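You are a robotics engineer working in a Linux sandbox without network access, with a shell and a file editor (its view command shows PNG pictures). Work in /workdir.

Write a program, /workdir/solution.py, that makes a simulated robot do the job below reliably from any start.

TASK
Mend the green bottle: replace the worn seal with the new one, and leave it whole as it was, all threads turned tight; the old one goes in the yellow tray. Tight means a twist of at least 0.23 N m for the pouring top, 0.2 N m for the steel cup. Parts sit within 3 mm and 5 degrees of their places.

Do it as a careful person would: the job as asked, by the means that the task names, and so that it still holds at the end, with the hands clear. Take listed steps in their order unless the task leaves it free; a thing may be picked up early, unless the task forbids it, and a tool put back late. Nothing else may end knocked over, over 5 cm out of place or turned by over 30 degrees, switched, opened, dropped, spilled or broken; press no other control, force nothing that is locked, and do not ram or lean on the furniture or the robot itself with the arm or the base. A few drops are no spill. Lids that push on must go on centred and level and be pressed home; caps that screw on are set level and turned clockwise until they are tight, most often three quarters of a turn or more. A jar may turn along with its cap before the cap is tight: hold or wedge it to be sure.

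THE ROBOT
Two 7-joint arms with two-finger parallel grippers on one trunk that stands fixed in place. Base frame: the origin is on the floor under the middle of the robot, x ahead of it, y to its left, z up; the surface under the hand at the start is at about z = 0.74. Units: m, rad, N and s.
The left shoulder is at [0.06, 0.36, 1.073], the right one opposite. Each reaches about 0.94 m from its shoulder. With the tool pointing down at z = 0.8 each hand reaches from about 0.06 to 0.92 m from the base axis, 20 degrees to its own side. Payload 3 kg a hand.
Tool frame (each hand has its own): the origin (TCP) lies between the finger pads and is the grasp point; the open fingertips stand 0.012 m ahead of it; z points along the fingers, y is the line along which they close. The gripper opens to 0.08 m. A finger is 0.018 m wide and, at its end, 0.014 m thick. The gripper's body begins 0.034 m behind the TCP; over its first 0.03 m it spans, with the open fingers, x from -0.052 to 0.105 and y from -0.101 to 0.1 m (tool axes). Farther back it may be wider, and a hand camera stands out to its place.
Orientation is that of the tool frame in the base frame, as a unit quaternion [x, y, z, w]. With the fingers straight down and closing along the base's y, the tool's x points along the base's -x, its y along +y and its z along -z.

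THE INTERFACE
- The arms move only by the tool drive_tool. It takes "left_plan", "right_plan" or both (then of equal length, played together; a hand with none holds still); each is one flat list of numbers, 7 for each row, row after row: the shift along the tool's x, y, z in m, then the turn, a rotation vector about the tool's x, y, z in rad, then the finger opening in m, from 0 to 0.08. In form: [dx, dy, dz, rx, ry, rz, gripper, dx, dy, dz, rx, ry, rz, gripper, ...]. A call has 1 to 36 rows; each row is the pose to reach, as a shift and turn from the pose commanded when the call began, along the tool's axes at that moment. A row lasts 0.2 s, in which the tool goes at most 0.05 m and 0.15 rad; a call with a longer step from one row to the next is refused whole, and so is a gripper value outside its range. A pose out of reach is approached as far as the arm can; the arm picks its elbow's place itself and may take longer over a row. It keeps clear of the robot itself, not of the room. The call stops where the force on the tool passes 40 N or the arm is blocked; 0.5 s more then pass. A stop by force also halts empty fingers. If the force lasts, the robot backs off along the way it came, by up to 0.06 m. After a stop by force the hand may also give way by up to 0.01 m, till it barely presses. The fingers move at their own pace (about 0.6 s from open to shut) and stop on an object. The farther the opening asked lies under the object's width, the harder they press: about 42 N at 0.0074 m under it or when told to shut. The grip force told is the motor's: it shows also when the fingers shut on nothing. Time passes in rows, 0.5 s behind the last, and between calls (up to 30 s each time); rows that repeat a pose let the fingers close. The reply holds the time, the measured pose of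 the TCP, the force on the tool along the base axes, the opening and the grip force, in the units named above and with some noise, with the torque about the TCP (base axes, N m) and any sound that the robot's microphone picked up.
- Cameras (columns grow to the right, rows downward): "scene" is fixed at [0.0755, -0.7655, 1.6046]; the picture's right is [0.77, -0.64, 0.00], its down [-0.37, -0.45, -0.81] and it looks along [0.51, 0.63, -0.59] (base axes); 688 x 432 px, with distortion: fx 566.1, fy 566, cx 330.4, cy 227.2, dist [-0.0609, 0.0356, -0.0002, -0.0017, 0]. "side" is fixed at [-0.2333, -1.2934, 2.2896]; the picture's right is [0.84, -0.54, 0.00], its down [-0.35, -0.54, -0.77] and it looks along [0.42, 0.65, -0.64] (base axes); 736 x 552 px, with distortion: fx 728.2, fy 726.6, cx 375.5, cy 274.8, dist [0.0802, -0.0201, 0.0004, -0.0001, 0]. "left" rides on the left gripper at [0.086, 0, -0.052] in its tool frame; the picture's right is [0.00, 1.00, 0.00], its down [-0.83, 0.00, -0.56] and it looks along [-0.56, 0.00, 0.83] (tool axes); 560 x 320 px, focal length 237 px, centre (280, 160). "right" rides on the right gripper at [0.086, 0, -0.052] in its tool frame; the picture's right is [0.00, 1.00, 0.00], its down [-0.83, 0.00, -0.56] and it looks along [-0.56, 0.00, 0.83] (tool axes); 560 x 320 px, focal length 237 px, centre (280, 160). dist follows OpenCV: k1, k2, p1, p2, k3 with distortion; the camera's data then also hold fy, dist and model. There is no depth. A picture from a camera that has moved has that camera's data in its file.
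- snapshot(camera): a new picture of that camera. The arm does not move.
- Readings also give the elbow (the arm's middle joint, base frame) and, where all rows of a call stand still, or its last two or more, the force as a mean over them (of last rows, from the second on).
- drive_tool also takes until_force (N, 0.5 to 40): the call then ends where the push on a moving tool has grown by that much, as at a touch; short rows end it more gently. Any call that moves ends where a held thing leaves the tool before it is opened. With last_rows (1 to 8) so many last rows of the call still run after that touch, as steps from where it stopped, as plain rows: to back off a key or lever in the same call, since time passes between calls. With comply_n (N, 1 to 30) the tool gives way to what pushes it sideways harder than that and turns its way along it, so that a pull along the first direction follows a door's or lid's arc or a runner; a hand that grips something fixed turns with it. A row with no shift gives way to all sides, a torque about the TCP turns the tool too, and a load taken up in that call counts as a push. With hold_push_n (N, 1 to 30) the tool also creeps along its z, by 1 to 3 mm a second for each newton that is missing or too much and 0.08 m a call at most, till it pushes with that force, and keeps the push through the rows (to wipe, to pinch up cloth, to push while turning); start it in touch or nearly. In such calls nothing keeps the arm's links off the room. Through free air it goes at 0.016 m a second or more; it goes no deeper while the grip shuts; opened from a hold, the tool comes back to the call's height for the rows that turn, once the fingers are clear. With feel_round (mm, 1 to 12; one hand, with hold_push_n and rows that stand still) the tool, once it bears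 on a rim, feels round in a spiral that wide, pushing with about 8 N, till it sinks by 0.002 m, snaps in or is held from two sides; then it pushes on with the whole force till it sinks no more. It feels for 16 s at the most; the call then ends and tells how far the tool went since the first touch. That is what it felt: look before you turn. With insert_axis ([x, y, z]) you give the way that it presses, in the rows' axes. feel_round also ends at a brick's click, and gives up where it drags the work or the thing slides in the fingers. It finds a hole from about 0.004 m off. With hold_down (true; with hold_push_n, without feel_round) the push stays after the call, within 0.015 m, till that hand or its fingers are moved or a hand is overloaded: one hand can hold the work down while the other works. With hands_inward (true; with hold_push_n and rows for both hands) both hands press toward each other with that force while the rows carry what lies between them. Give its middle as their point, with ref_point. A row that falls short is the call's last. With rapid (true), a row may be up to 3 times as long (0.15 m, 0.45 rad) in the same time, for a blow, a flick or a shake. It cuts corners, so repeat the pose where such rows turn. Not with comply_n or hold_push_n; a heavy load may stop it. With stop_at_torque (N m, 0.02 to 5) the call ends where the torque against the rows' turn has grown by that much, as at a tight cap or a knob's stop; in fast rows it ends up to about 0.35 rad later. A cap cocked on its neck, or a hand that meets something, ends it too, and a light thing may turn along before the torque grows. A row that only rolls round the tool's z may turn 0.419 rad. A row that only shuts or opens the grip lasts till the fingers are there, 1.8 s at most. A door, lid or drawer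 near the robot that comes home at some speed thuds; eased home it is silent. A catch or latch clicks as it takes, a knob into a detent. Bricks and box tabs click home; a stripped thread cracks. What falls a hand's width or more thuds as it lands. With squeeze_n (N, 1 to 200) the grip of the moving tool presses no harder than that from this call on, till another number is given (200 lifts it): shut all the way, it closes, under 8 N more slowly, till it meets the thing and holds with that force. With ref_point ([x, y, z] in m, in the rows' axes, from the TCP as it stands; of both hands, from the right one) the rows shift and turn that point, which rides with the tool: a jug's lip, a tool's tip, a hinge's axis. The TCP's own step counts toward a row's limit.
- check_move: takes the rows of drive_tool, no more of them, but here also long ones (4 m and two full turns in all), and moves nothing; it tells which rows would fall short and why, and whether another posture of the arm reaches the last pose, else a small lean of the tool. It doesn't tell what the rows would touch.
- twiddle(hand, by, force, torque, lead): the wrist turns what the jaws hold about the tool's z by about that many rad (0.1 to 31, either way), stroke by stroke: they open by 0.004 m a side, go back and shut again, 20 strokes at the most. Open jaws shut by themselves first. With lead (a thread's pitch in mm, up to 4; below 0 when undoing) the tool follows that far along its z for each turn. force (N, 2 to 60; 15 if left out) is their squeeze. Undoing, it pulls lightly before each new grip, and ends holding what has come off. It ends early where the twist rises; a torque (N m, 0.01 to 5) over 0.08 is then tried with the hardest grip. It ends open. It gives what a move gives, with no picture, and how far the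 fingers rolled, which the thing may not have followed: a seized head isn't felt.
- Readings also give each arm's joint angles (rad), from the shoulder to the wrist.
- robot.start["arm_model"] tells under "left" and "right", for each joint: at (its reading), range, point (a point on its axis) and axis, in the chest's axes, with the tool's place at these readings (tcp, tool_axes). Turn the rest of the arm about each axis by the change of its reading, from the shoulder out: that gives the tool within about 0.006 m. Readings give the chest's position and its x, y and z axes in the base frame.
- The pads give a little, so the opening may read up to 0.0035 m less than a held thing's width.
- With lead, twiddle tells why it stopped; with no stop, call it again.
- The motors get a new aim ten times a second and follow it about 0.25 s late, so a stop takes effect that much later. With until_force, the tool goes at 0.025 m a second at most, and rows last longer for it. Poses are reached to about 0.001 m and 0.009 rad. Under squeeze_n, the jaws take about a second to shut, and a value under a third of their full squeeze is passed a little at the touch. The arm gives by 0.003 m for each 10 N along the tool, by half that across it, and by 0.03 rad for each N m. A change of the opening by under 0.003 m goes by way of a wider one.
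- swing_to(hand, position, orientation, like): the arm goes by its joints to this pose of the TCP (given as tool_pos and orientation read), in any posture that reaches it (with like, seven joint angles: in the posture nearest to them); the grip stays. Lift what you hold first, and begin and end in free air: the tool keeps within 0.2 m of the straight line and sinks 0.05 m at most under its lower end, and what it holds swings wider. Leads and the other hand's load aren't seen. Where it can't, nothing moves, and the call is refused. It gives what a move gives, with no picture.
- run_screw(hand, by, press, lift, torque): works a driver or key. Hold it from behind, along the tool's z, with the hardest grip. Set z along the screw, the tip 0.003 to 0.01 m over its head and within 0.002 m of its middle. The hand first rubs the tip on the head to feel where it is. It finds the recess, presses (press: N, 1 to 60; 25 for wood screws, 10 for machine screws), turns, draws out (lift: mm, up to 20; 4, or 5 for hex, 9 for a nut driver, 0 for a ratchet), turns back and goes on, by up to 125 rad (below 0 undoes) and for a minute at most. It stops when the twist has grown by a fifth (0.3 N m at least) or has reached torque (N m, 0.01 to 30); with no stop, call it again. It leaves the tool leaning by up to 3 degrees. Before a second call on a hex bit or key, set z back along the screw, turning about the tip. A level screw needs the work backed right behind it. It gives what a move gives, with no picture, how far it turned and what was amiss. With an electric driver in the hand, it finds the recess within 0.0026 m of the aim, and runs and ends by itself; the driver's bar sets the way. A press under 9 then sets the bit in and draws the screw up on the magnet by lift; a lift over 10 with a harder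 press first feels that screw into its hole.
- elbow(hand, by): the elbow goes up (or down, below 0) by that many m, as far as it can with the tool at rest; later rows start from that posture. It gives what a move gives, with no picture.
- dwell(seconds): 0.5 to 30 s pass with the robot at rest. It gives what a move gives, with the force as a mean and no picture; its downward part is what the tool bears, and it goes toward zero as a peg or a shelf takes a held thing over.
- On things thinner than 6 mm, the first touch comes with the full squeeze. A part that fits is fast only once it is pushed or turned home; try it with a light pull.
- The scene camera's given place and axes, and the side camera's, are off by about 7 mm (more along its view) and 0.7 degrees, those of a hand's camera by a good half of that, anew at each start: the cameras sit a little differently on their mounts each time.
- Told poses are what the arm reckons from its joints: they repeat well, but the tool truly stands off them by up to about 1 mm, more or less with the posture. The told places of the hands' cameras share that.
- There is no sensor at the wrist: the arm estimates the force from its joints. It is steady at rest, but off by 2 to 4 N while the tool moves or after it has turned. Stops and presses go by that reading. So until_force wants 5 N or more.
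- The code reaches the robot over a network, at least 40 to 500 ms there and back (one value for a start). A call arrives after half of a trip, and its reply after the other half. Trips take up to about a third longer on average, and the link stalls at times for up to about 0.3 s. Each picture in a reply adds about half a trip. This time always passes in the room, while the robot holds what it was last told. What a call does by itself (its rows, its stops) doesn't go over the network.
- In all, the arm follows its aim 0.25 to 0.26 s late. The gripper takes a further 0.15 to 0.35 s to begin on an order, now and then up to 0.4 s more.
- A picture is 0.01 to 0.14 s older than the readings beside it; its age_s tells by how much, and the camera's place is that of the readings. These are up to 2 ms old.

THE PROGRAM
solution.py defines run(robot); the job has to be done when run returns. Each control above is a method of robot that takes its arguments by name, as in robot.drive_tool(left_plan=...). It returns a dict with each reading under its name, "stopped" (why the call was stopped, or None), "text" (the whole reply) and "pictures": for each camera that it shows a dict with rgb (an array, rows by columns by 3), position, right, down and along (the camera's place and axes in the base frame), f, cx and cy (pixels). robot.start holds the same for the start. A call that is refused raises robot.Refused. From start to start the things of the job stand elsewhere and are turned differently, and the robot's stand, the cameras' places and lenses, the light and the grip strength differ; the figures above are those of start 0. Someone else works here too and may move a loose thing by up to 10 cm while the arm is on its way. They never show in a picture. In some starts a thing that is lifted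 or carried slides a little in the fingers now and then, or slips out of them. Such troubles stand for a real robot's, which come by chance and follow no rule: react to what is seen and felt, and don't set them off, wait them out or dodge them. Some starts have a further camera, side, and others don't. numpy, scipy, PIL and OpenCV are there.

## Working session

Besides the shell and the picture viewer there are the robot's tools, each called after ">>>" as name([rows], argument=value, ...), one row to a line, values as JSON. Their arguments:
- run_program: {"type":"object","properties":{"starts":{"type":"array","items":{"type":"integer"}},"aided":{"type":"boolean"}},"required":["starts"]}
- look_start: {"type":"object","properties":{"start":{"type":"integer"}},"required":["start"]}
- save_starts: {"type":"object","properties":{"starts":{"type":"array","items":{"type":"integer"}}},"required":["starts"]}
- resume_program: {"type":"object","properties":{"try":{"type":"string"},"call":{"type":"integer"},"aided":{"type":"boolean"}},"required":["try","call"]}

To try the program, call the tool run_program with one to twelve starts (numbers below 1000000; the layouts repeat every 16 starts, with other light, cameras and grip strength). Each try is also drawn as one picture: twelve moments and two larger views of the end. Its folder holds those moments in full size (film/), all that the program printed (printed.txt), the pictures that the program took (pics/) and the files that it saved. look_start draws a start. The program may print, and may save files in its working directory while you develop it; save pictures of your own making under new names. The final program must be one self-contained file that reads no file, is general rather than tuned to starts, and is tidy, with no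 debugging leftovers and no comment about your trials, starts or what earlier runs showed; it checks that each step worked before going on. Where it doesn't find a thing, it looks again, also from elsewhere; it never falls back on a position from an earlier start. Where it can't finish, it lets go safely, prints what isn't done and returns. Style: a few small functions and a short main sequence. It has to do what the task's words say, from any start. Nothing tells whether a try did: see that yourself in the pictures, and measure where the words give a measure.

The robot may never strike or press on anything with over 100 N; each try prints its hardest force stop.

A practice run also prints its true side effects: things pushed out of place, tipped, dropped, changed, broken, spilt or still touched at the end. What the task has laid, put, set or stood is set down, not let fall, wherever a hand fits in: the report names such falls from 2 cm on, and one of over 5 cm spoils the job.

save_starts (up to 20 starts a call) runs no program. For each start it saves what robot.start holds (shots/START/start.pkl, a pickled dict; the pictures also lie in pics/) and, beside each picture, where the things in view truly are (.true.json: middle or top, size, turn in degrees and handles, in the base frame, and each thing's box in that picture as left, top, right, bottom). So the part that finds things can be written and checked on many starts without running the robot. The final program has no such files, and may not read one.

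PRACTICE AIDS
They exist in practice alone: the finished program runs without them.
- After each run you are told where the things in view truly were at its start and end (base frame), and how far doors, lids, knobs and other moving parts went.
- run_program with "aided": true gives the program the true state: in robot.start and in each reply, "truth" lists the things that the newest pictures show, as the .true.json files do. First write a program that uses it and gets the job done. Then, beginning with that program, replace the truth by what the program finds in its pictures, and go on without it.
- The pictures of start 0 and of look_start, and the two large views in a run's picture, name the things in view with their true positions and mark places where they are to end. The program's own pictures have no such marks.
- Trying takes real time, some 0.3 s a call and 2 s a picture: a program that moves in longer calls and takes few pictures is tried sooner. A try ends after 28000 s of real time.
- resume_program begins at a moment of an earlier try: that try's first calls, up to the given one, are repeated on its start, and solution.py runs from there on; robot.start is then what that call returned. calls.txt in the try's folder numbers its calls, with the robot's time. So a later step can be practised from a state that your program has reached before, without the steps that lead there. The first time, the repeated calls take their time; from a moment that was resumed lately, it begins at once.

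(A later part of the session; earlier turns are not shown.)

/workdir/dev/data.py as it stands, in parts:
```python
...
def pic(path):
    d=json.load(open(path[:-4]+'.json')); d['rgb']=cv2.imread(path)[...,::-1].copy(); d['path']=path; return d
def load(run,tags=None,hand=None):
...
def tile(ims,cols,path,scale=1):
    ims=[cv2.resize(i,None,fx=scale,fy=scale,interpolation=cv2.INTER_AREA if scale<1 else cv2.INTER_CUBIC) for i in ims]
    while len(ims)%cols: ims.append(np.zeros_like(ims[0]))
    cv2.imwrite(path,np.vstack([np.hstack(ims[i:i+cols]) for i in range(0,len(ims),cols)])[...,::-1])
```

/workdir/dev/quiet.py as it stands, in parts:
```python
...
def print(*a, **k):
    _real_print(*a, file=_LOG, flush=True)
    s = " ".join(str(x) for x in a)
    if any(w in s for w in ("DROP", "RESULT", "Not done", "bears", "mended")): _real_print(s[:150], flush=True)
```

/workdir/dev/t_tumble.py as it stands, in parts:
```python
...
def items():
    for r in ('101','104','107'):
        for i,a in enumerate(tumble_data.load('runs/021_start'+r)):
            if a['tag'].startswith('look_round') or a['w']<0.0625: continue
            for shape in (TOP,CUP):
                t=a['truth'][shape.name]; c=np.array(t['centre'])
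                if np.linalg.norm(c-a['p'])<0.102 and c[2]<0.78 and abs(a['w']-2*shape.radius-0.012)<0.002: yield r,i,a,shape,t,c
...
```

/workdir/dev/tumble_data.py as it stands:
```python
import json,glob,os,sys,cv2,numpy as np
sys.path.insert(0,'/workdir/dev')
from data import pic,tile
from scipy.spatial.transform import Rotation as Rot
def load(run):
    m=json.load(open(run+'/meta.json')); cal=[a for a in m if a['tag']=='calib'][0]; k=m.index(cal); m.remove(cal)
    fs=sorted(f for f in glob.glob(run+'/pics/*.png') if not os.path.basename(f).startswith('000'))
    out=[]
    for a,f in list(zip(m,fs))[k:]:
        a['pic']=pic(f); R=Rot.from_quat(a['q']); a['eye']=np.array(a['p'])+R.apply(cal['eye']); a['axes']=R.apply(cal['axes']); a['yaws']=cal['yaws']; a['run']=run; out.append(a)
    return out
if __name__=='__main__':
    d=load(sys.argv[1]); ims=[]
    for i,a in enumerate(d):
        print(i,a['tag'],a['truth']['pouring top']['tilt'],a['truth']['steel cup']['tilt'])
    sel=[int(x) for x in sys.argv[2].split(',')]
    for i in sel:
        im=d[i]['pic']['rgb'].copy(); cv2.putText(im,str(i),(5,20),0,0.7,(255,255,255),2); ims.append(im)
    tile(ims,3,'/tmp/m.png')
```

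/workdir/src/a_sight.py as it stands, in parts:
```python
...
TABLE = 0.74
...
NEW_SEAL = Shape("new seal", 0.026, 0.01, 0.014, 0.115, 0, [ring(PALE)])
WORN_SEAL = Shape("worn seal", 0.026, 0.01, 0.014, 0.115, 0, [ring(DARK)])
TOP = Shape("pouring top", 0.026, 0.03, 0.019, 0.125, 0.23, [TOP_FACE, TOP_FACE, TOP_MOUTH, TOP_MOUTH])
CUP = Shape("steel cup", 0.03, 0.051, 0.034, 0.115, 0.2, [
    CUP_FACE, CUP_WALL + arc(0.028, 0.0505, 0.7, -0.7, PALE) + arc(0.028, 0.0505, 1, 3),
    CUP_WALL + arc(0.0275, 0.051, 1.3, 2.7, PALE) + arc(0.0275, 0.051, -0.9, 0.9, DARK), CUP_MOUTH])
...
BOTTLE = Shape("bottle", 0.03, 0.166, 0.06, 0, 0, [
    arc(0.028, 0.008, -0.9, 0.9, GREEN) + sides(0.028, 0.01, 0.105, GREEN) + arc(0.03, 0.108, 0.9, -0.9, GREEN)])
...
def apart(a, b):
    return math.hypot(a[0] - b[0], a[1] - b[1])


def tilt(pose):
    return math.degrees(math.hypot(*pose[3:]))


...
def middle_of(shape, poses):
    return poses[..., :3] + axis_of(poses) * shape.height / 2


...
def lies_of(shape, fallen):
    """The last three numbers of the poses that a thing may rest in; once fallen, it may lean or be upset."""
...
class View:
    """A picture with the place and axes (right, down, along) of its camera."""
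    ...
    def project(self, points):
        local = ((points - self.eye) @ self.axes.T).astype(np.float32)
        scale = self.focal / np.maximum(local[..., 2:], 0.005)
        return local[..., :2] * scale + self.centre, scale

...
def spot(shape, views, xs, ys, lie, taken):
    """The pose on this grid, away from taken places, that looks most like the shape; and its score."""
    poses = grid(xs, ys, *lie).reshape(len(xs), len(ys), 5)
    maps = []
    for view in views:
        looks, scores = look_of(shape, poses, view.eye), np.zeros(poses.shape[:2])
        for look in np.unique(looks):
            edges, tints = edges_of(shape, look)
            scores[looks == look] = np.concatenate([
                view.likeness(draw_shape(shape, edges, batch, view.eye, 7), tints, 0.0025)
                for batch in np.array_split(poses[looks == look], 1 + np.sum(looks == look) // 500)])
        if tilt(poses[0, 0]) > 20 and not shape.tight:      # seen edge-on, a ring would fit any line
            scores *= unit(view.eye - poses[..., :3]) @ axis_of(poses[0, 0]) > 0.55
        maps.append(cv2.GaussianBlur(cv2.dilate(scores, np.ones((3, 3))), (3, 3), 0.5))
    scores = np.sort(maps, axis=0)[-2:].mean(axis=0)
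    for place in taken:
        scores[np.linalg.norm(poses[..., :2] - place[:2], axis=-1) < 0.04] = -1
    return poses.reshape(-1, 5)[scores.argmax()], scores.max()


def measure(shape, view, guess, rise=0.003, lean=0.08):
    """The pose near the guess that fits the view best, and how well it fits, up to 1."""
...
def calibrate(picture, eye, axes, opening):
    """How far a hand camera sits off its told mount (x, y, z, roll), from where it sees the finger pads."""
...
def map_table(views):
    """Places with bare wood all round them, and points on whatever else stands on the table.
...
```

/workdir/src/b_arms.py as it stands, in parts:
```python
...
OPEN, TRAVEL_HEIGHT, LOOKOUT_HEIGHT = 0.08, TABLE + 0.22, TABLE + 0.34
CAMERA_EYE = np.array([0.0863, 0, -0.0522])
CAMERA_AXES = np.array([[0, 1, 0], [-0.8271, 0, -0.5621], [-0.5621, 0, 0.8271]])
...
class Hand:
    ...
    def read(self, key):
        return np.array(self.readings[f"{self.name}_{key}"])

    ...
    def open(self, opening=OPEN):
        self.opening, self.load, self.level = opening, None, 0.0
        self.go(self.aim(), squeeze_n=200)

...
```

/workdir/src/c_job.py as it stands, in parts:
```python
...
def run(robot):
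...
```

```bash
cd /workdir; ls runs/016_start33 | head -30; ls runs/016_start33/pics | head -60; cat dev/t_recheck.py; nproc
```

```text
calls.txt
film
film.png
meta.json
pics
printed.txt
solution.py
000_left.json
000_left.png
000_right.json
000_right.png
000_scene.json
000_scene.png
000_side.json
000_side.png
006_left.json
006_left.png
009_left.json
009_left.png
013_left.json
013_left.png
019_right.json
019_right.png
023_right.json
023_right.png
026_right.json
026_right.png
036_right.json
036_right.png
039_right.json
039_right.png
047_right.json
047_right.png
054_right.json
054_right.png
063_right.json
063_right.png
067_right.json
067_right.png
075_left.json
075_left.png
115_left.json
115_left.png
122_left.json
122_left.png
127_left.json
127_left.png
165_left.json
165_left.png
172_left.json
172_left.png
176_left.json
176_left.png
185_left.json
185_left.png
189_left.json
189_left.png
195_left.json
195_left.png
200_left.json
200_left.png
204_left.json
204_left.png
207_left.json
207_left.png
214_left.json
214_left.png
import sys,glob; sys.path.insert(0,'/workdir/dev')
from t_sight import *
SH={'steel cup':S.CUP,'pouring top':S.TOP,'new seal':S.NEW_SEAL,'worn seal':S.WORN_SEAL,'vacuum bottle':S.BOTTLE}
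HALF={"new seal": 0.005, "worn seal": 0.005, "pouring top": 0.015, "steel cup": 0.0255, "vacuum bottle": 0.0685}
def job(run):
    c=cams(run); out=[]
    for a in load(run,['recheck'])[::2]+load(run,['sight_bottle']):
        v=view(a,c)
        T={n:np.array(t['centre']) for n,t in a['truth'].items() if n in SH and t['centre']}
        if a['tag'].startswith('sight'):
            g=S.upright(a['p'],S.TABLE+S.NECK.seat); p,l=S.measure(S.NECK,v,g,(0.003,0.003,0,0,0)); s=v.sharpness(S.draw_shape(S.NECK,p[None],v.eye))[0]
            out.append(('neck',a['p'][2]<0.93,l,s,run[-2:],S.apart(p,g))); continue
        n='vacuum bottle' if 'hold_bottle' in a['tag'] else min(T,key=lambda n:S.apart(T[n],a['p']))
        sh=SH[n]; z=T[n][2]-HALF[n]; span=np.arange(-0.12,0.12,0.003)
        for true in(True,False):
            g,_=S.spot(sh,[v],T[n][0]+span,T[n][1]+span,z,[t for k,t in T.items() if (k!=n and S.apart(t,T[n])>0.02) or not true])
            p,l=S.measure(sh,v,g,(0.004,0.004,0,0,0) if sh is S.BOTTLE else (0.004,0.004,0.003,0.08,0.08))
            s=v.sharpness(S.draw_shape(sh,p[None],v.eye))[0]
            out.append((n,true,l,s,run[-2:],S.apart(p,T[n])))
    return out
if __name__=='__main__':
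    with Pool(2) as P: r=sum(P.map(job,sorted(glob.glob('/workdir/runs/016_*'))),[])
    for n in list(SH)+['neck']:
        for true in(True,False):
            x=np.array([(l,s,(l+s)/2,d) for k,t,l,s,_,d in r if k==n and t==true])
            print(n,true,len(x),'l',np.percentile(x[:,0],[0,10,50,90,100]).round(2),'s',np.percentile(x[:,1],[0,10,50,90,100]).round(2),'mean',np.percentile(x[:,2],[0,10,50,90,100]).round(2),'d',np.percentile(x[:,3],[0,100]))
2
```

```bash
cd /workdir; cat > dev/t_anyway.py <<'EOF'
import sys,time,glob; sys.path.insert(0,'/workdir/dev')
import data
from multiprocessing import Pool
exec(open('/workdir/src/a_sight.py').read()); exec(open('/workdir/src/b_arms.py').read())
np.set_printoptions(precision=3,suppress=True,linewidth=170)
def cams(run):
    out={}
    for h in('left','right'):
        sh=data.load(run,['look_round'],h)[:3]
        e=np.median([calibrate(a['pic'],CAMERA_EYE,CAMERA_AXES,OPEN) for a in sh],axis=0)
        out[h]=CAMERA_EYE+e[:3],Rotation.from_rotvec(e[3]*CAMERA_AXES[2]).apply(CAMERA_AXES)
    return out
def view(a,c): e,ax=c[a['hand']]; return View(a['pic'],a['p']+a['R'].apply(e),a['R'].apply(ax))
SH={'steel cup':CUP,'pouring top':TOP,'new seal':NEW_SEAL,'worn seal':WORN_SEAL,'vacuum bottle':BOTTLE}
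def job(run):
    c=cams(run); out=[]
    for a in data.load(run,['recheck/pick']):
        T={n:np.array(t['centre']) for n,t in a['truth'].items() if n in SH and t['centre']}
        n=min(T,key=lambda n:apart(T[n],a['p'])); shape=SH[n]
        if not shape.tight or a['p'][2]<T[n][2]+0.055: continue
        v=view(a,c); span=0.003*np.arange(-40,41); t0=time.process_time(); fits=[]
        taken=[t for k,t in T.items() if k!=n and apart(t,T[n])>0.02]
        for lie in lies_of(shape,True):
            g,_=spot(shape,[v],T[n][0]+span,T[n][1]+span,lie,taken); fits.append(measure(shape,v,g))
        f=np.array([x[1] for x in fits])
        print(run[-2:],n,a['truth'][n]['tilt'],'up %.2f side %.2f down %.2f'%(f[0],f[1:-1].max(),f[-1]),'err',((middle_of(shape,fits[int(f.argmax())][0])-T[n])*1e3).round(0),'%.1fs'%(time.process_time()-t0),flush=True)
if __name__=='__main__':
    with Pool(2) as P: P.map(job,sorted(glob.glob('/workdir/runs/016_*')))
EOF
OMP_NUM_THREADS=1 python dev/t_anyway.py
```

```text
33 pouring top 0 up 0.90 side 0.50 down 0.53 err [-1.  0. -0.] 5.6s
35 pouring top 0 up 0.86 side 0.55 down 0.47 err [-0. -0. -1.] 5.8s
33 steel cup 0 up 0.78 side 0.44 down 0.59 err [-0.  1.  0.] 4.2s
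35 steel cup 0 up 0.76 side 0.39 down 0.61 err [-1.  1. -0.] 4.4s
34 pouring top 0 up 0.83 side 0.50 down 0.48 err [-1. -1. -0.] 5.8s
38 pouring top 0 up 0.89 side 0.50 down 0.54 err [ 1. -0. -1.] 5.8s
34 steel cup 0 up 0.76 side 0.41 down 0.59 err [-1. -0.  0.] 4.5s
38 steel cup 0 up 0.79 side 0.43 down 0.63 err [-1. -0.  0.] 4.6s
39 pouring top 0 up 0.87 side 0.52 down 0.53 err [ 0.  0. -0.] 5.9s
41 pouring top 0 up 0.89 side 0.50 down 0.52 err [ 0. -0. -0.] 6.2s
39 steel cup 0 up 0.76 side 0.39 down 0.59 err [ 1. -0.  1.] 4.1s
41 steel cup 0 up 0.77 side 0.39 down 0.61 err [ 0. -0.  0.] 4.1s
39 steel cup 0 up 0.77 side 0.41 down 0.61 err [ 0. -0.  0.] 4.2s
39 steel cup 0 up 0.74 side 0.39 down 0.57 err [-0. -0.  1.] 3.7s
42 pouring top 0 up 0.89 side 0.45 down 0.52 err [ 0. -0. -0.] 5.2s
42 steel cup 0 up 0.83 side 0.40 down 0.57 err [-0.  0. -0.] 4.4s
40 pouring top 0 up 0.89 side 0.51 down 0.54 err [ 1. -1. -0.] 4.7s
42 steel cup 0 up 0.81 side 0.48 down 0.61 err [-0. -0.  0.] 3.8s
40 steel cup 0 up 0.73 side 0.39 down 0.61 err [ 1. -0.  1.] 3.6s
43 pouring top 0 up 0.82 side 0.48 down 0.52 err [-1. -0. -1.] 5.0s
45 pouring top 0 up 0.84 side 0.52 down 0.52 err [0. 0. 0.] 5.4s
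43 steel cup 0 up 0.76 side 0.40 down 0.59 err [-1.  1.  0.] 3.9s
45 steel cup 0 up 0.78 side 0.45 down 0.62 err [ 1. -0.  1.] 4.1s
44 pouring top 0 up 0.89 side 0.45 down 0.54 err [ 1.  0. -0.] 4.7s
46 pouring top 0 up 0.86 side 0.43 down 0.50 err [ 0.  0. -0.] 4.8s
44 steel cup 0 up 0.71 side 0.41 down 0.59 err [-0.  0.  1.] 3.9s
46 steel cup 0 up 0.76 side 0.43 down 0.59 err [1. 0. 0.] 3.9s
```

```bash
cd /workdir; sed -e 's/taken=\[t for k,t in T.items() if k!=n and apart(t,T\[n\])>0.02\]/taken=list(T.values())/' dev/t_anyway.py > dev/t_anyway2.py; OMP_NUM_THREADS=1 python dev/t_anyway2.py
```

```text
33 pouring top 0 up 0.38 side 0.50 down 0.43 err [ -65. -115.   11.] 4.7s
35 pouring top 0 up 0.43 side 0.55 down 0.45 err [ 98. -42.  11.] 5.8s
33 steel cup 0 up 0.26 side 0.44 down 0.22 err [-5. -6.  5.] 3.7s
35 steel cup 0 up 0.27 side 0.39 down 0.20 err [ 5. -8.  5.] 3.8s
34 pouring top 0 up 0.35 side 0.50 down 0.35 err [  10. -124.   11.] 4.6s
38 pouring top 0 up 0.35 side 0.50 down 0.36 err [111. -70.  11.] 5.6s
34 steel cup 0 up 0.25 side 0.41 down 0.21 err [ 6. -6.  5.] 4.0s
38 steel cup 0 up 0.23 side 0.43 down 0.18 err [ 6. -7.  5.] 4.0s
39 pouring top 0 up 0.27 side 0.52 down 0.39 err [ -21. -134.   11.] 5.3s
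41 pouring top 0 up 0.35 side 0.50 down 0.38 err [ -83. -107.   11.] 5.0s
39 steel cup 0 up 0.25 side 0.39 down 0.21 err [ 4. -9.  5.] 4.2s
41 steel cup 0 up 0.28 side 0.39 down 0.20 err [ 7. -7.  5.] 3.4s
39 steel cup 0 up 0.23 side 0.41 down 0.22 err [ 7. -7.  5.] 4.2s
42 pouring top 0 up 0.36 side 0.44 down 0.48 err [103. -75.   0.] 4.3s
39 steel cup 0 up 0.24 side 0.39 down 0.19 err [ 9. -1.  5.] 4.3s
42 steel cup 0 up 0.42 side 0.41 down 0.20 err [  98. -139.    3.] 3.5s
42 steel cup 0 up 0.22 side 0.48 down 0.21 err [ 8. -2.  5.] 3.1s
40 pouring top 0 up 0.35 side 0.51 down 0.38 err [ -58. -118.   11.] 4.7s
40 steel cup 0 up 0.25 side 0.39 down 0.20 err [ 3. -9.  5.] 3.1s
43 pouring top 0 up 0.35 side 0.49 down 0.43 err [-89. -90.  11.] 5.1s
43 steel cup 0 up 0.27 side 0.40 down 0.20 err [ 6. -7.  5.] 4.0s
45 pouring top 0 up 0.40 side 0.52 down 0.42 err [ 48. -76.  11.] 4.6s
45 steel cup 0 up 0.19 side 0.45 down 0.20 err [ 8. -6.  5.] 4.4s
44 pouring top 0 up 0.35 side 0.50 down 0.37 err [-77. -98.  11.] 5.4s
44 steel cup 0 up 0.25 side 0.41 down 0.18 err [ 3. -9.  5.] 4.0s
46 pouring top 0 up 0.34 side 0.50 down 0.31 err [-80. -99.  11.] 5.8s
46 steel cup 0 up 0.26 side 0.43 down 0.21 err [ 3. -8.  5.] 4.2s
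```

```bash
cd /workdir; OMP_NUM_THREADS=1 python dev/t_tumble.py | cut -c1-140
```

```text
101  0 pouri 0 OK  fit [0.914 0.366 0.52 ] margin 0.39 err [ 1.  1. -1.] tilt 0 dir 0 look 0 4.3s
101  2 pouri 2 OK  fit [0.502 0.329 0.519] margin 0.02 err [-4. -5.  0.] tilt 180 dir 0 look 3 3.6s
101  3 steel 0 OK  fit [0.768 0.3   0.587] margin 0.18 err [ 0. -0.  0.] tilt 1 dir 0 look 0 2.9s
101  5 steel 1 OK  fit [0.354 0.459 0.346] margin 0.11 err [2. 2. 0.] tilt 90 dir 7 look 1 2.8s
101  9 pouri 2 OK  fit [0.615 0.487 0.808] margin 0.19 err [-0. -1.  0.] tilt 180 dir 0 look 3 3.6s
101 10 pouri 2 OK  fit [0.547 0.45  0.675] margin 0.13 err [-0.  0.  0.] tilt 180 dir 0 look 3 3.8s
101 11 pouri 2 OK  fit [0.523 0.431 0.605] margin 0.08 err [-0. -0.  0.] tilt 180 dir 0 look 3 4.1s
101 12 pouri 2 OK  fit [0.53  0.436 0.644] margin 0.11 err [-1.  0.  0.] tilt 180 dir 0 look 3 4.2s
101 13 steel 1 OK  fit [0.35  0.561 0.331] margin 0.21 err [0. 1. 0.] tilt 90 dir 0 look 2 2.7s
101 14 steel 1 OK  fit [0.421 0.642 0.338] margin 0.22 err [ 2. -0.  0.] tilt 90 dir 2 look 2 2.7s
101 15 steel 1 OK  fit [0.377 0.493 0.309] margin 0.12 err [4. 0. 0.] tilt 90 dir -3 look 1 3.1s
101 16 steel 1 OK  fit [0.32  0.58  0.321] margin 0.26 err [ 2. -0.  0.] tilt 90 dir 4 look 2 2.8s
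101 17 pouri 2 OK  fit [0.622 0.427 0.827] margin 0.20 err [-0. -1.  0.] tilt 180 dir 0 look 3 3.5s
101 19 pouri 1 OK  fit [0.316 0.885 0.494] margin 0.39 err [1. 0. 0.] tilt 90 dir 178 look 2 3.3s
101 20 steel 1 OK  fit [0.414 0.597 0.351] margin 0.18 err [1. 2. 0.] tilt 90 dir -1 look 2 2.3s
101 22 steel 2 OK  fit [0.743 0.417 0.864] margin 0.12 err [0. 1. 1.] tilt 180 dir 0 look 3 2.3s
101 26 pouri 1 OK  fit [0.544 0.863 0.522] margin 0.32 err [ 0. -1.  0.] tilt 90 dir 177 look 1 3.2s
101 27 pouri 1 OK  fit [0.439 0.883 0.62 ] margin 0.26 err [1. 2. 0.] tilt 90 dir 178 look 2 3.3s
101 28 pouri 1 OK  fit [0.472 0.875 0.528] margin 0.35 err [ 0. -1.  0.] tilt 90 dir 177 look 1 3.2s
101 29 pouri 1 OK  fit [0.376 0.754 0.454] margin 0.30 err [-0.  0.  0.] tilt 90 dir 177 look 1 3.3s
101 30 steel 2 OK  fit [0.751 0.475 0.858] margin 0.11 err [0. 1. 1.] tilt 180 dir 0 look 3 2.4s
101 31 steel 2 OK  fit [0.753 0.39  0.836] margin 0.08 err [0. 1. 1.] tilt 180 dir 0 look 3 2.4s
101 32 steel 2 OK  fit [0.726 0.48  0.815] margin 0.09 err [1. 1. 1.] tilt 180 dir 0 look 3 2.3s
101 33 steel 2 OK  fit [0.776 0.5   0.872] margin 0.10 err [-1.  0.  1.] tilt 180 dir 0 look 3 2.4s
101 34 pouri 1 OK  fit [0.52  0.791 0.566] margin 0.22 err [-0. -1.  0.] tilt 90 dir 178 look 1 3.2s
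101 36 pouri 0 OK  fit [0.778 0.364 0.515] margin 0.26 err [ 0. -0.  2.] tilt 1 dir 0 look 0 3.2s
101 37 steel 2 OK  fit [0.797 0.319 0.85 ] margin 0.05 err [0. 1. 1.] tilt 180 dir 0 look 3 2.4s
101 39 steel 1 OK  fit [0.484 0.581 0.329] margin 0.10 err [2. 0. 0.] tilt 90 dir 179 look 2 2.4s
101 43 pouri 0 OK  fit [0.818 0.416 0.486] margin 0.33 err [ 0.  0. -0.] tilt 1 dir 0 look 0 3.3s
101 44 pouri 0 OK  fit [0.824 0.421 0.517] margin 0.31 err [0. 0. 0.] tilt 1 dir 0 look 0 3.4s
101 45 pouri 0 OK  fit [0.92  0.389 0.517] margin 0.40 err [-0.  0. -1.] tilt 0 dir 0 look 0 3.3s
101 46 pouri 0 OK  fit [0.797 0.394 0.533] margin 0.26 err [ 0.  0. -1.] tilt 1 dir 0 look 0 4.1s
101 47 steel 1 OK  fit [0.371 0.43  0.346] margin 0.06 err [3. 1. 0.] tilt 90 dir 182 look 1 2.7s
101 48 steel 1 OK  fit [0.43  0.487 0.363] margin 0.06 err [ 1. -3.  0.] tilt 90 dir 181 look 1 3.1s
101 49 steel 1 OK  fit [0.45  0.62  0.317] margin 0.17 err [ 2. -1.  0.] tilt 90 dir 178 look 2 2.4s
101 50 steel 1 OK  fit [0.385 0.61  0.339] margin 0.22 err [ 2. -2.  0.] tilt 90 dir 1 look 1 2.5s
101 51 pouri 0 OK  fit [0.915 0.386 0.521] margin 0.39 err [ 0.  1. -1.] tilt 0 dir 0 look 0 3.4s
101 53 pouri 1 OK  fit [0.447 0.79  0.444] margin 0.34 err [-0.  0.  0.] tilt 90 dir 0 look 1 3.5s
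101 54 steel 1 OK  fit [0.379 0.561 0.263] margin 0.18 err [1. 5. 0.] tilt 90 dir 177 look 1 2.7s
101 56 steel 0 OK  fit [0.805 0.429 0.632] margin 0.17 err [0. 0. 1.] tilt 1 dir 0 look 0 2.6s
104  0 pouri 0 OK  fit [0.914 0.416 0.534] margin 0.38 err [-1. -1. -1.] tilt 1 dir 0 look 0 3.7s
104  2 pouri 1 OK  fit [0.281 0.84  0.439] margin 0.40 err [-0.  0.  0.] tilt 90 dir -1 look 1 3.4s
104  3 steel 0 OK  fit [0.772 0.304 0.571] margin 0.20 err [-1.  0.  1.] tilt 0 dir 0 look 0 2.5s
104  5 steel 1 OK  fit [0.427 0.494 0.342] margin 0.07 err [-2.  3.  0.] tilt 90 dir -1 look 1 2.5s
104  9 pouri 1 OK  fit [0.516 0.877 0.559] margin 0.32 err [-1.  0.  0.] tilt 90 dir -0 look 2 3.9s
104 10 pouri 1 OK  fit [0.474 0.798 0.499] margin 0.30 err [-1.  0.  0.] tilt 90 dir 0 look 2 3.4s
104 11 pouri 1 OK  fit [0.389 0.827 0.4  ] margin 0.43 err [-1. -0.  0.] tilt 90 dir 0 look 2 3.3s
104 12 pouri 1 OK  fit [0.468 0.881 0.543] margin 0.34 err [-1.  0.  0.] tilt 90 dir -0 look 2 3.4s
104 13 steel 1 OK  fit [0.359 0.592 0.342] margin 0.23 err [ 0. -2.  0.] tilt 90 dir -2 look 2 2.5s
104 14 steel 1 OK  fit [0.366 0.509 0.31 ] margin 0.14 err [-1. -1.  0.] tilt 90 dir -2 look 1 3.1s
104 15 steel 1 OK  fit [0.398 0.509 0.3  ] margin 0.11 err [-1.  0.  0.] tilt 90 dir -2 look 1 3.0s
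104 16 steel 1 OK  fit [0.375 0.629 0.29 ] margin 0.25 err [-1. -4.  0.] tilt 90 dir 178 look 1 2.9s
104 17 pouri 1 OK  fit [0.548 0.832 0.653] margin 0.18 err [-2.  1.  0.] tilt 90 dir -0 look 2 3.8s
104 19 pouri 2 OK  fit [0.423 0.451 0.575] margin 0.12 err [-0. -1.  0.] tilt 180 dir 0 look 3 4.3s
104 20 steel 1 OK  fit [0.441 0.585 0.306] margin 0.14 err [-2. -2.  0.] tilt 90 dir 0 look 2 3.8s
107  0 pouri 0 OK  fit [0.898 0.406 0.532] margin 0.37 err [ 0.  1. -1.] tilt 1 dir 0 look 0 4.0s
107  2 pouri 1 OK  fit [0.443 0.783 0.481] margin 0.30 err [-1. -0.  0.] tilt 90 dir -4 look 1 3.8s
107  3 steel 0 OK  fit [0.761 0.288 0.592] margin 0.17 err [ 0. -0.  1.] tilt 0 dir 0 look 0 2.7s
107  5 steel 1 OK  fit [0.43  0.451 0.355] margin 0.02 err [-9. -6.  0.] tilt 90 dir 90 look 2 2.7s
107  9 pouri 1 OK  fit [0.456 0.876 0.556] margin 0.32 err [-1. -1.  0.] tilt 90 dir -3 look 2 3.7s
107 10 pouri 1 OK  fit [0.526 0.834 0.519] margin 0.31 err [-1. -1.  0.] tilt 90 dir -4 look 2 4.1s
107 11 pouri 1 OK  fit [0.259 0.672 0.28 ] margin 0.39 err [-1.  0.  0.] tilt 90 dir -3 look 2 3.7s
107 12 pouri 1 OK  fit [0.564 0.869 0.556] margin 0.30 err [ 0. -0.  0.] tilt 90 dir -3 look 1 4.2s
107 13 steel 1 OK  fit [0.392 0.595 0.345] margin 0.20 err [ 1. -2.  0.] tilt 90 dir -1 look 2 2.6s
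107 14 steel 1 OK  fit [0.482 0.619 0.351] margin 0.14 err [ 2. -3.  0.] tilt 90 dir -0 look 2 2.6s
107 15 steel 1 OK  fit [0.413 0.51  0.354] margin 0.10 err [ 2. -0.  0.] tilt 90 dir -0 look 1 2.7s
107 16 steel 1 OK  fit [0.313 0.513 0.384] margin 0.13 err [1. 1. 0.] tilt 90 dir -0 look 1 2.7s
107 17 pouri 1 OK  fit [0.54  0.773 0.69 ] margin 0.08 err [-2. -1.  0.] tilt 90 dir -2 look 2 3.7s
107 19 pouri 2 OK  fit [0.412 0.414 0.452] margin 0.04 err [1. 6. 0.] tilt 180 dir 0 look 3 3.6s
107 20 steel 1 OK  fit [0.257 0.598 0.248] margin 0.34 err [-0. -1.  0.] tilt 90 dir 0 look 2 2.7s
107 22 steel 2 OK  fit [0.695 0.43  0.846] margin 0.15 err [-0.  0.  1.] tilt 180 dir 0 look 3 3.0s
107 26 pouri 2 OK  fit [0.613 0.488 0.805] margin 0.19 err [-0. -1.  0.] tilt 180 dir 0 look 3 4.0s
107 27 pouri 2 OK  fit [0.622 0.424 0.727] margin 0.10 err [-0. -0.  0.] tilt 180 dir 0 look 3 4.0s
107 28 pouri 2 OK  fit [0.63  0.504 0.849] margin 0.22 err [-0.  1.  0.] tilt 180 dir 0 look 3 4.1s
107 29 pouri 2 OK  fit [0.502 0.441 0.6  ] margin 0.10 err [0. 0. 0.] tilt 180 dir 0 look 3 3.7s
107 31 steel 2 OK  fit [0.755 0.507 0.876] margin 0.12 err [-0.  0.  1.] tilt 180 dir 0 look 3 2.7s
107 32 steel 2 OK  fit [0.714 0.484 0.792] margin 0.08 err [ 0. -1.  1.] tilt 180 dir 0 look 3 2.6s
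107 33 steel 2 OK  fit [0.733 0.485 0.862] margin 0.13 err [1. 1. 1.] tilt 180 dir 0 look 3 2.8s
107 34 pouri 2 OK  fit [0.621 0.458 0.756] margin 0.13 err [-0. -1.  0.] tilt 180 dir 0 look 3 3.6s
107 36 pouri 1 OK  fit [0.463 0.865 0.494] margin 0.37 err [-0. -0.  0.] tilt 90 dir 181 look 2 4.0s
107 37 steel 2 OK  fit [0.799 0.4   0.861] margin 0.06 err [1. 0. 1.] tilt 180 dir 0 look 3 2.9s
107 39 steel 1 OK  fit [0.418 0.604 0.312] margin 0.19 err [-2.  2.  0.] tilt 90 dir 179 look 2 3.0s
107 43 pouri 1 OK  fit [0.516 0.845 0.51 ] margin 0.33 err [-1. -1.  0.] tilt 90 dir 180 look 1 4.1s
107 44 pouri 1 OK  fit [0.402 0.721 0.473] margin 0.25 err [-1. -0.  0.] tilt 90 dir 181 look 1 4.5s
107 45 pouri 1 OK  fit [0.256 0.675 0.331] margin 0.34 err [-1.  0.  0.] tilt 90 dir 180 look 1 4.1s
107 46 pouri 1 OK  fit [0.495 0.85  0.526] margin 0.32 err [1. 0. 0.] tilt 90 dir 180 look 2 3.8s
107 47 steel 1 OK  fit [0.382 0.45  0.331] margin 0.07 err [-3.  1.  0.] tilt 90 dir 182 look 1 3.0s
107 48 steel 1 OK  fit [0.413 0.43  0.325] margin 0.02 err [-3.  1.  0.] tilt 90 dir 182 look 1 4.0s
107 49 steel 1 OK  fit [0.439 0.602 0.299] margin 0.16 err [0. 1. 0.] tilt 90 dir 179 look 2 4.2s
107 50 steel 1 OK  fit [0.393 0.46  0.345] margin 0.07 err [-3.  1.  0.] tilt 90 dir 182 look 1 2.7s
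107 51 pouri 1 OK  fit [0.472 0.801 0.594] margin 0.21 err [-1. -2.  0.] tilt 90 dir 180 look 1 4.0s
107 53 pouri 0 OK  fit [0.696 0.295 0.448] margin 0.25 err [-1. -0.  1.] tilt 1 dir 0 look 0 3.9s
107 54 steel 1 OK  fit [0.35  0.566 0.26 ] margin 0.22 err [-4. -1.  0.] tilt 90 dir 182 look 1 2.8s
107 56 steel 0 OK  fit [0.771 0.431 0.604] margin 0.17 err [-1. -0. -0.] tilt 1 dir 0 look 0 3.6s
```

```bash
cd /workdir; cat > dev/t_tsurvey.py <<'EOF'
import sys,time,glob; sys.path.insert(0,'/workdir/dev')
import tumble_data
from multiprocessing import Pool
exec(open('/workdir/src/a_sight.py').read())
np.set_printoptions(precision=3,suppress=True,linewidth=170)
def job(r):
    d=[a for a in tumble_data.load('runs/021_start'+r) if a['tag'].startswith('look_round')]
    for k in range(0,len(d),3):
        views=[View(a['pic'],a['eye'],a['axes']) for a in d[k:k+3]]; T={n:np.array(t['centre']) for n,t in d[k+2]['truth'].items() if n in('steel cup','pouring top','new seal','vacuum bottle') and t['centre']}
        for shape in (TOP,CUP):
            t0=time.process_time()
            xs, ys = np.arange(0.3, 1.0, 0.005), np.arange(-0.65, 0.65, 0.005)
            for absent in (0,1):
                taken=[p for n,p in T.items() if n!=shape.name or absent]
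                sp=[spot(shape,views,xs,ys,lie,taken) for lie in lies_of(shape,True)]
                p,s=max(sp,key=lambda f:f[1])
                print(r,k//3,shape.name,'true tilt',d[k+2]['truth'][shape.name]['tilt'],'ABSENT' if absent else '','score %.2f tilt %.0f'%(s,tilt(p)),'err',((middle_of(shape,p)-T[shape.name])*1e3).round(0),'%.0fs'%(time.process_time()-t0),flush=True)
if __name__=='__main__':
    with Pool(2) as P: P.map(job,['101','107','104'],1)
EOF
OMP_NUM_THREADS=1 timeout 570 python dev/t_tsurvey.py | sort
```

```text
101 0 pouring top true tilt 180  score 0.68 tilt 90 err [ 266. -295.   11.] 12s
101 0 pouring top true tilt 180 ABSENT score 0.68 tilt 90 err [ 266. -295.   11.] 28s
101 0 steel cup true tilt 90  score 0.60 tilt 0 err [-1.  3. -5.] 13s
101 0 steel cup true tilt 90 ABSENT score 0.43 tilt 90 err [354. -42.   0.] 27s
101 1 pouring top true tilt 90  score 0.89 tilt 90 err [4. 6. 0.] 16s
101 1 pouring top true tilt 90 ABSENT score 0.66 tilt 90 err [ 271. -302.    0.] 32s
101 1 steel cup true tilt 180  score 0.85 tilt 180 err [-1.  0.  1.] 13s
101 1 steel cup true tilt 180 ABSENT score 0.43 tilt 90 err [354. -40.   5.] 26s
101 2 pouring top true tilt 0  score 0.77 tilt 0 err [-2.  0.  0.] 14s
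101 2 pouring top true tilt 0 ABSENT score 0.67 tilt 90 err [ 273. -305.   11.] 25s
101 2 steel cup true tilt 90  score 0.54 tilt 0 err [-2.  1. -5.] 15s
101 2 steel cup true tilt 90 ABSENT score 0.43 tilt 90 err [353. -34.   0.] 28s
104 0 pouring top true tilt 90  score 0.76 tilt 90 err [-2.  6.  0.] 17s
104 0 pouring top true tilt 90 ABSENT score 0.60 tilt 90 err [ 251. -346.    0.] 35s
104 0 steel cup true tilt 90  score 0.58 tilt 90 err [0. 3. 0.] 14s
104 0 steel cup true tilt 90 ABSENT score 0.41 tilt 90 err [ 443. -225.    0.] 29s
107 0 pouring top true tilt 90  score 0.73 tilt 90 err [-3. -2.  0.] 16s
107 0 pouring top true tilt 90 ABSENT score 0.52 tilt 90 err [444. 111.   0.] 31s
107 0 steel cup true tilt 90  score 0.64 tilt 90 err [ 0. -0.  0.] 13s
107 0 steel cup true tilt 90 ABSENT score 0.44 tilt 90 err [398. -38.   0.] 26s
107 1 pouring top true tilt 180  score 0.62 tilt 90 err [ 2.  6. 11.] 16s
107 1 pouring top true tilt 180 ABSENT score 0.51 tilt 90 err [442. 111.  11.] 32s
107 1 steel cup true tilt 180  score 0.76 tilt 180 err [-3.  2.  1.] 13s
107 1 steel cup true tilt 180 ABSENT score 0.44 tilt 90 err [392. -38.   5.] 26s
107 2 pouring top true tilt 90  score 0.87 tilt 90 err [-0. -1.  0.] 13s
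107 2 pouring top true tilt 90 ABSENT score 0.50 tilt 90 err [442. 107.   0.] 24s
107 2 steel cup true tilt 90  score 0.60 tilt 90 err [-1.  1.  0.] 12s
107 2 steel cup true tilt 90 ABSENT score 0.44 tilt 90 err [361. -86.   0.] 27s
```

```bash
cd /workdir; cat > /tmp/v.py <<'EOF'
import sys; sys.path.insert(0,'/workdir/dev')
import tumble_data, data
exec(open('/workdir/src/a_sight.py').read())
ims=[]
for r,off in (('101',(0.266,-0.295)),('107',(0.444,0.111))):
    d=[a for a in tumble_data.load('runs/021_start'+r) if a['tag'].startswith('look_round')][:3]
    T={n:t['centre'] for n,t in d[2]['truth'].items()}; print(T)
    for a in d:
        v=View(a['pic'],a['eye'],a['axes']); im=a['pic']['rgb'].copy()
        p=np.array(T['pouring top'])+[*off,0.01]; px=v.project(p[None])[0][0]; cv2.circle(im,tuple(int(x) for x in px),22,(255,0,255),1); ims.append(im)
data.tile(ims,3,'/tmp/m.png')
EOF
python /tmp/v.py
```

```text
{'vacuum bottle': [0.646, -0.042, 0.809], 'new seal': [0.44, 0.13, 0.745], 'steel cup': [0.441, 0.237, 0.77], 'scrap tray': None, 'yellow tray': [0.671, 0.165, 0.751], 'yellow baby t-shirt': [0.723, -0.479, 0.763], 'leaflet': [0.887, 0.013, 0.873], 'red baby t-shirt': [0.723, 0.467, 0.76], 'seal card': [0.637, -0.166, 0.743], 'pouring top': [0.564, 0.295, 0.755], 'worn seal': [0.646, -0.042, 0.86]}
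{'vacuum bottle': [0.642, -0.071, 0.809], 'new seal': [0.441, 0.12, 0.745], 'steel cup': [0.442, 0.228, 0.77], 'scrap tray': None, 'yellow tray': [0.695, 0.124, 0.751], 'red baby t-shirt': [0.773, 0.417, 0.76], 'leaflet': [0.923, 0.001, 0.873], 'seal card': [0.699, -0.23, 0.743], 'yellow baby t-shirt': [0.773, -0.53, 0.763], 'pouring top': [0.421, 0.019, 0.766], 'worn seal': [0.642, -0.071, 0.86]}
```

View /tmp/m.png

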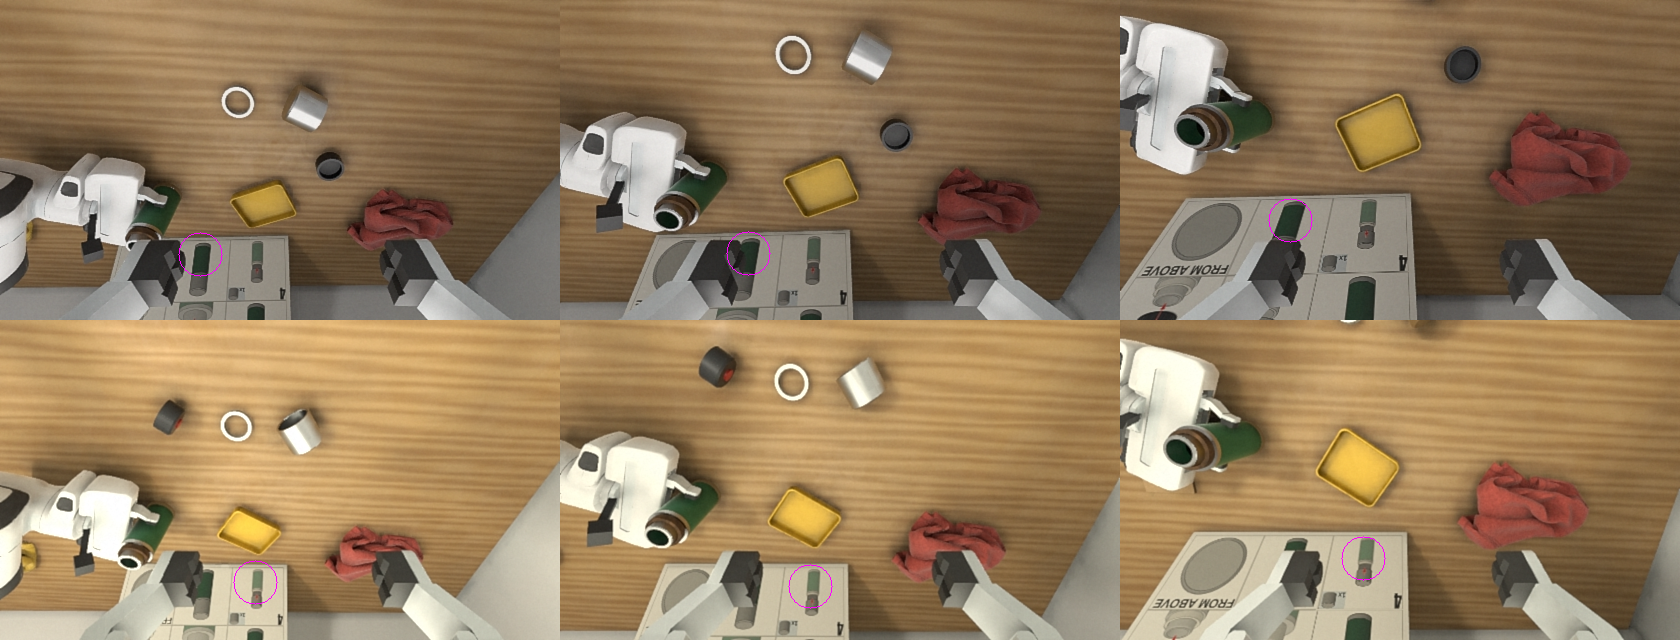

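```bash
cd /workdir; python - <<'EOF'
import re
p='src/a_sight.py'; s=open(p).read()
s=s.replace('''    scores = np.sort(maps, axis=0)[-2:].mean(axis=0)
    for place in taken:
        scores[np.linalg.norm(poses[..., :2] - place[:2], axis=-1) < 0.04] = -1
''','''    scores = np.sort(maps, axis=0)[-2:].mean(axis=0)
    for place in taken:
        scores[np.hypot(xs[:, None] - place[0], ys - place[1]) < 0.04] = -1
''')
open(p,'w').write(s)
EOF
cat > dev/t_tsurvey.py <<'EOF'
import sys,time,glob,json,os; sys.path.insert(0,'/workdir/dev')
import tumble_data, data
from multiprocessing import Pool
exec(open('/workdir/src/a_sight.py').read()); exec(open('/workdir/src/b_arms.py').read())
np.set_printoptions(precision=3,suppress=True,linewidth=170)
def first(run):
    m=[a for a in json.load(open(run+'/meta.json')) if a['tag']!='calib'][:6]
    fs=sorted(f for f in glob.glob(run+'/pics/*.png') if not os.path.basename(f).startswith('000'))[:6]; out=[]
    for a,f in zip(m,fs):
        R=Rotation.from_quat(a['q']); out.append(View(data.pic(f),np.array(a['p'])+R.apply(CAMERA_EYE),R.apply(CAMERA_AXES)))
    return out, m[-1]['truth']
def job(r):
    v0,t0=first('runs/021_start'+r); room,cl=map_table(v0); cl=cl[np.linalg.norm(cl[:,:2]-t0['vacuum bottle']['centre'][:2],axis=1)>0.045]
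    tall=cl[cl[:,2]>TABLE+0.09]; print(r,'tall',len(tall),tall.min(0),tall.max(0),'near',(tall[:,0]<0.8).sum(),flush=True)
    d=[a for a in tumble_data.load('runs/021_start'+r) if a['tag'].startswith('look_round')]
    for k in range(0,len(d),3):
        views=[View(a['pic'],a['eye'],a['axes']) for a in d[k:k+3]]; T={n:np.array(t['centre']) for n,t in d[k+2]['truth'].items() if n in('steel cup','pouring top','new seal','vacuum bottle') and t['centre']}
        for shape in (TOP,CUP):
            xs, ys = np.arange(0.3, 1.0, 0.005), np.arange(-0.65, 0.65, 0.005)
            for absent in (0,1):
                if absent and k: continue
                t0=time.process_time()
                taken=[p for n,p in T.items() if n!=shape.name or absent]+list(tall)
                sp=[spot(shape,views,xs,ys,lie,taken) for lie in lies_of(shape,True)]
                p,s=max(sp,key=lambda f:f[1])
                print(r,k//3,shape.name,'true tilt',d[k+2]['truth'][shape.name]['tilt'],'ABSENT' if absent else '','score %.2f tilt %.0f'%(s,tilt(p)),p[:2],'err',((middle_of(shape,p)-T[shape.name])*1e3).round(0),'%.0fs'%(time.process_time()-t0),flush=True)
if __name__=='__main__':
    with Pool(2) as P: P.map(job,['101','107','104'],1)
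EOF
OMP_NUM_THREADS=1 timeout 570 python dev/t_tsurvey.py | sort
```

```text
101 0 pouring top true tilt 180  score 0.66 tilt 180 [0.56  0.295] err [-4.  0.  0.] 27s
101 0 pouring top true tilt 180 ABSENT score 0.63 tilt 90 [0.82  0.015] err [ 256. -295.   11.] 25s
101 0 steel cup true tilt 90  score 0.60 tilt 0 [0.44 0.24] err [-1.  3. -5.] 22s
101 0 steel cup true tilt 90 ABSENT score 0.43 tilt 90 [0.795 0.22 ] err [354. -42.   0.] 19s
101 1 pouring top true tilt 90  score 0.89 tilt 90 [0.555 0.295] err [4. 6. 0.] 25s
101 1 steel cup true tilt 180  score 0.85 tilt 180 [0.44  0.235] err [-1.  0.  1.] 21s
101 2 pouring top true tilt 0  score 0.77 tilt 0 [0.555 0.3  ] err [-2.  0.  0.] 24s
101 2 steel cup true tilt 90  score 0.54 tilt 0 [0.44 0.23] err [-2.  1. -5.] 21s
101 tall 949 [ 0.7   -0.48   0.835] [1.03 0.55 0.94] near 139
104 0 pouring top true tilt 90  score 0.76 tilt 90 [0.545 0.24 ] err [-2.  6.  0.] 21s
104 0 pouring top true tilt 90 ABSENT score 0.60 tilt 90 [ 0.785 -0.09 ] err [ 251. -346.    0.] 21s
104 0 steel cup true tilt 90  score 0.58 tilt 90 [0.44 0.33] err [0. 3. 0.] 17s
104 0 steel cup true tilt 90 ABSENT score 0.41 tilt 90 [0.905 0.14 ] err [ 443. -225.    0.] 19s
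104 tall 498 [ 0.8   -0.49   0.835] [1.03 0.58 0.88] near 0
107 0 pouring top true tilt 90  score 0.73 tilt 90 [0.425 0.03 ] err [-3. -2.  0.] 22s
107 0 pouring top true tilt 90 ABSENT score 0.45 tilt 90 [ 0.76  -0.155] err [ 339. -189.    0.] 22s
107 0 steel cup true tilt 90  score 0.64 tilt 90 [0.42  0.215] err [ 0. -0.  0.] 20s
107 0 steel cup true tilt 90 ABSENT score 0.44 tilt 90 [0.84  0.215] err [398. -38.   0.] 19s
107 1 pouring top true tilt 180  score 0.62 tilt 90 [0.41  0.025] err [ 2.  6. 11.] 22s
107 1 steel cup true tilt 180  score 0.76 tilt 180 [0.44 0.23] err [-3.  2.  1.] 18s
107 2 pouring top true tilt 90  score 0.87 tilt 90 [0.43  0.035] err [-0. -1.  0.] 23s
107 2 steel cup true tilt 90  score 0.60 tilt 90 [0.5  0.29] err [-1.  1.  0.] 19s
107 tall 686 [ 0.77  -0.5    0.835] [1.03 0.5  0.88] near 19
```

```bash
cd /workdir; cat > /tmp/v.py <<'EOF'
import sys; sys.path.insert(0,'/workdir/dev')
from t_tsurvey import *
ims=[]
for r,f in (('101',(0.82,0.015)),('104',(0.785,-0.09)),('107',(0.76,-0.155))):
    v0,t0=first('runs/021_start'+r); room,cl=map_table(v0)
    im=np.zeros((76,141),np.uint8)
    for p in cl: i,j=round((p[0]-0.3)*100),round((p[1]+0.7)*100); im[i,j]=max(im[i,j],40+(p[2]-TABLE)*1200 if p[2]<0.915 else 255)
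    im=cv2.applyColorMap(im,cv2.COLORMAP_JET)[...,::-1].copy(); im=cv2.resize(im,None,fx=5,fy=5,interpolation=0)
    cv2.circle(im,(round((f[1]+0.7)*500),round((f[0]-0.3)*500)),20,(255,255,255),1); ims.append(im)
data.tile(ims,2,'/tmp/m.png')
EOF
python /tmp/v.py
```

```text
(no output)
```

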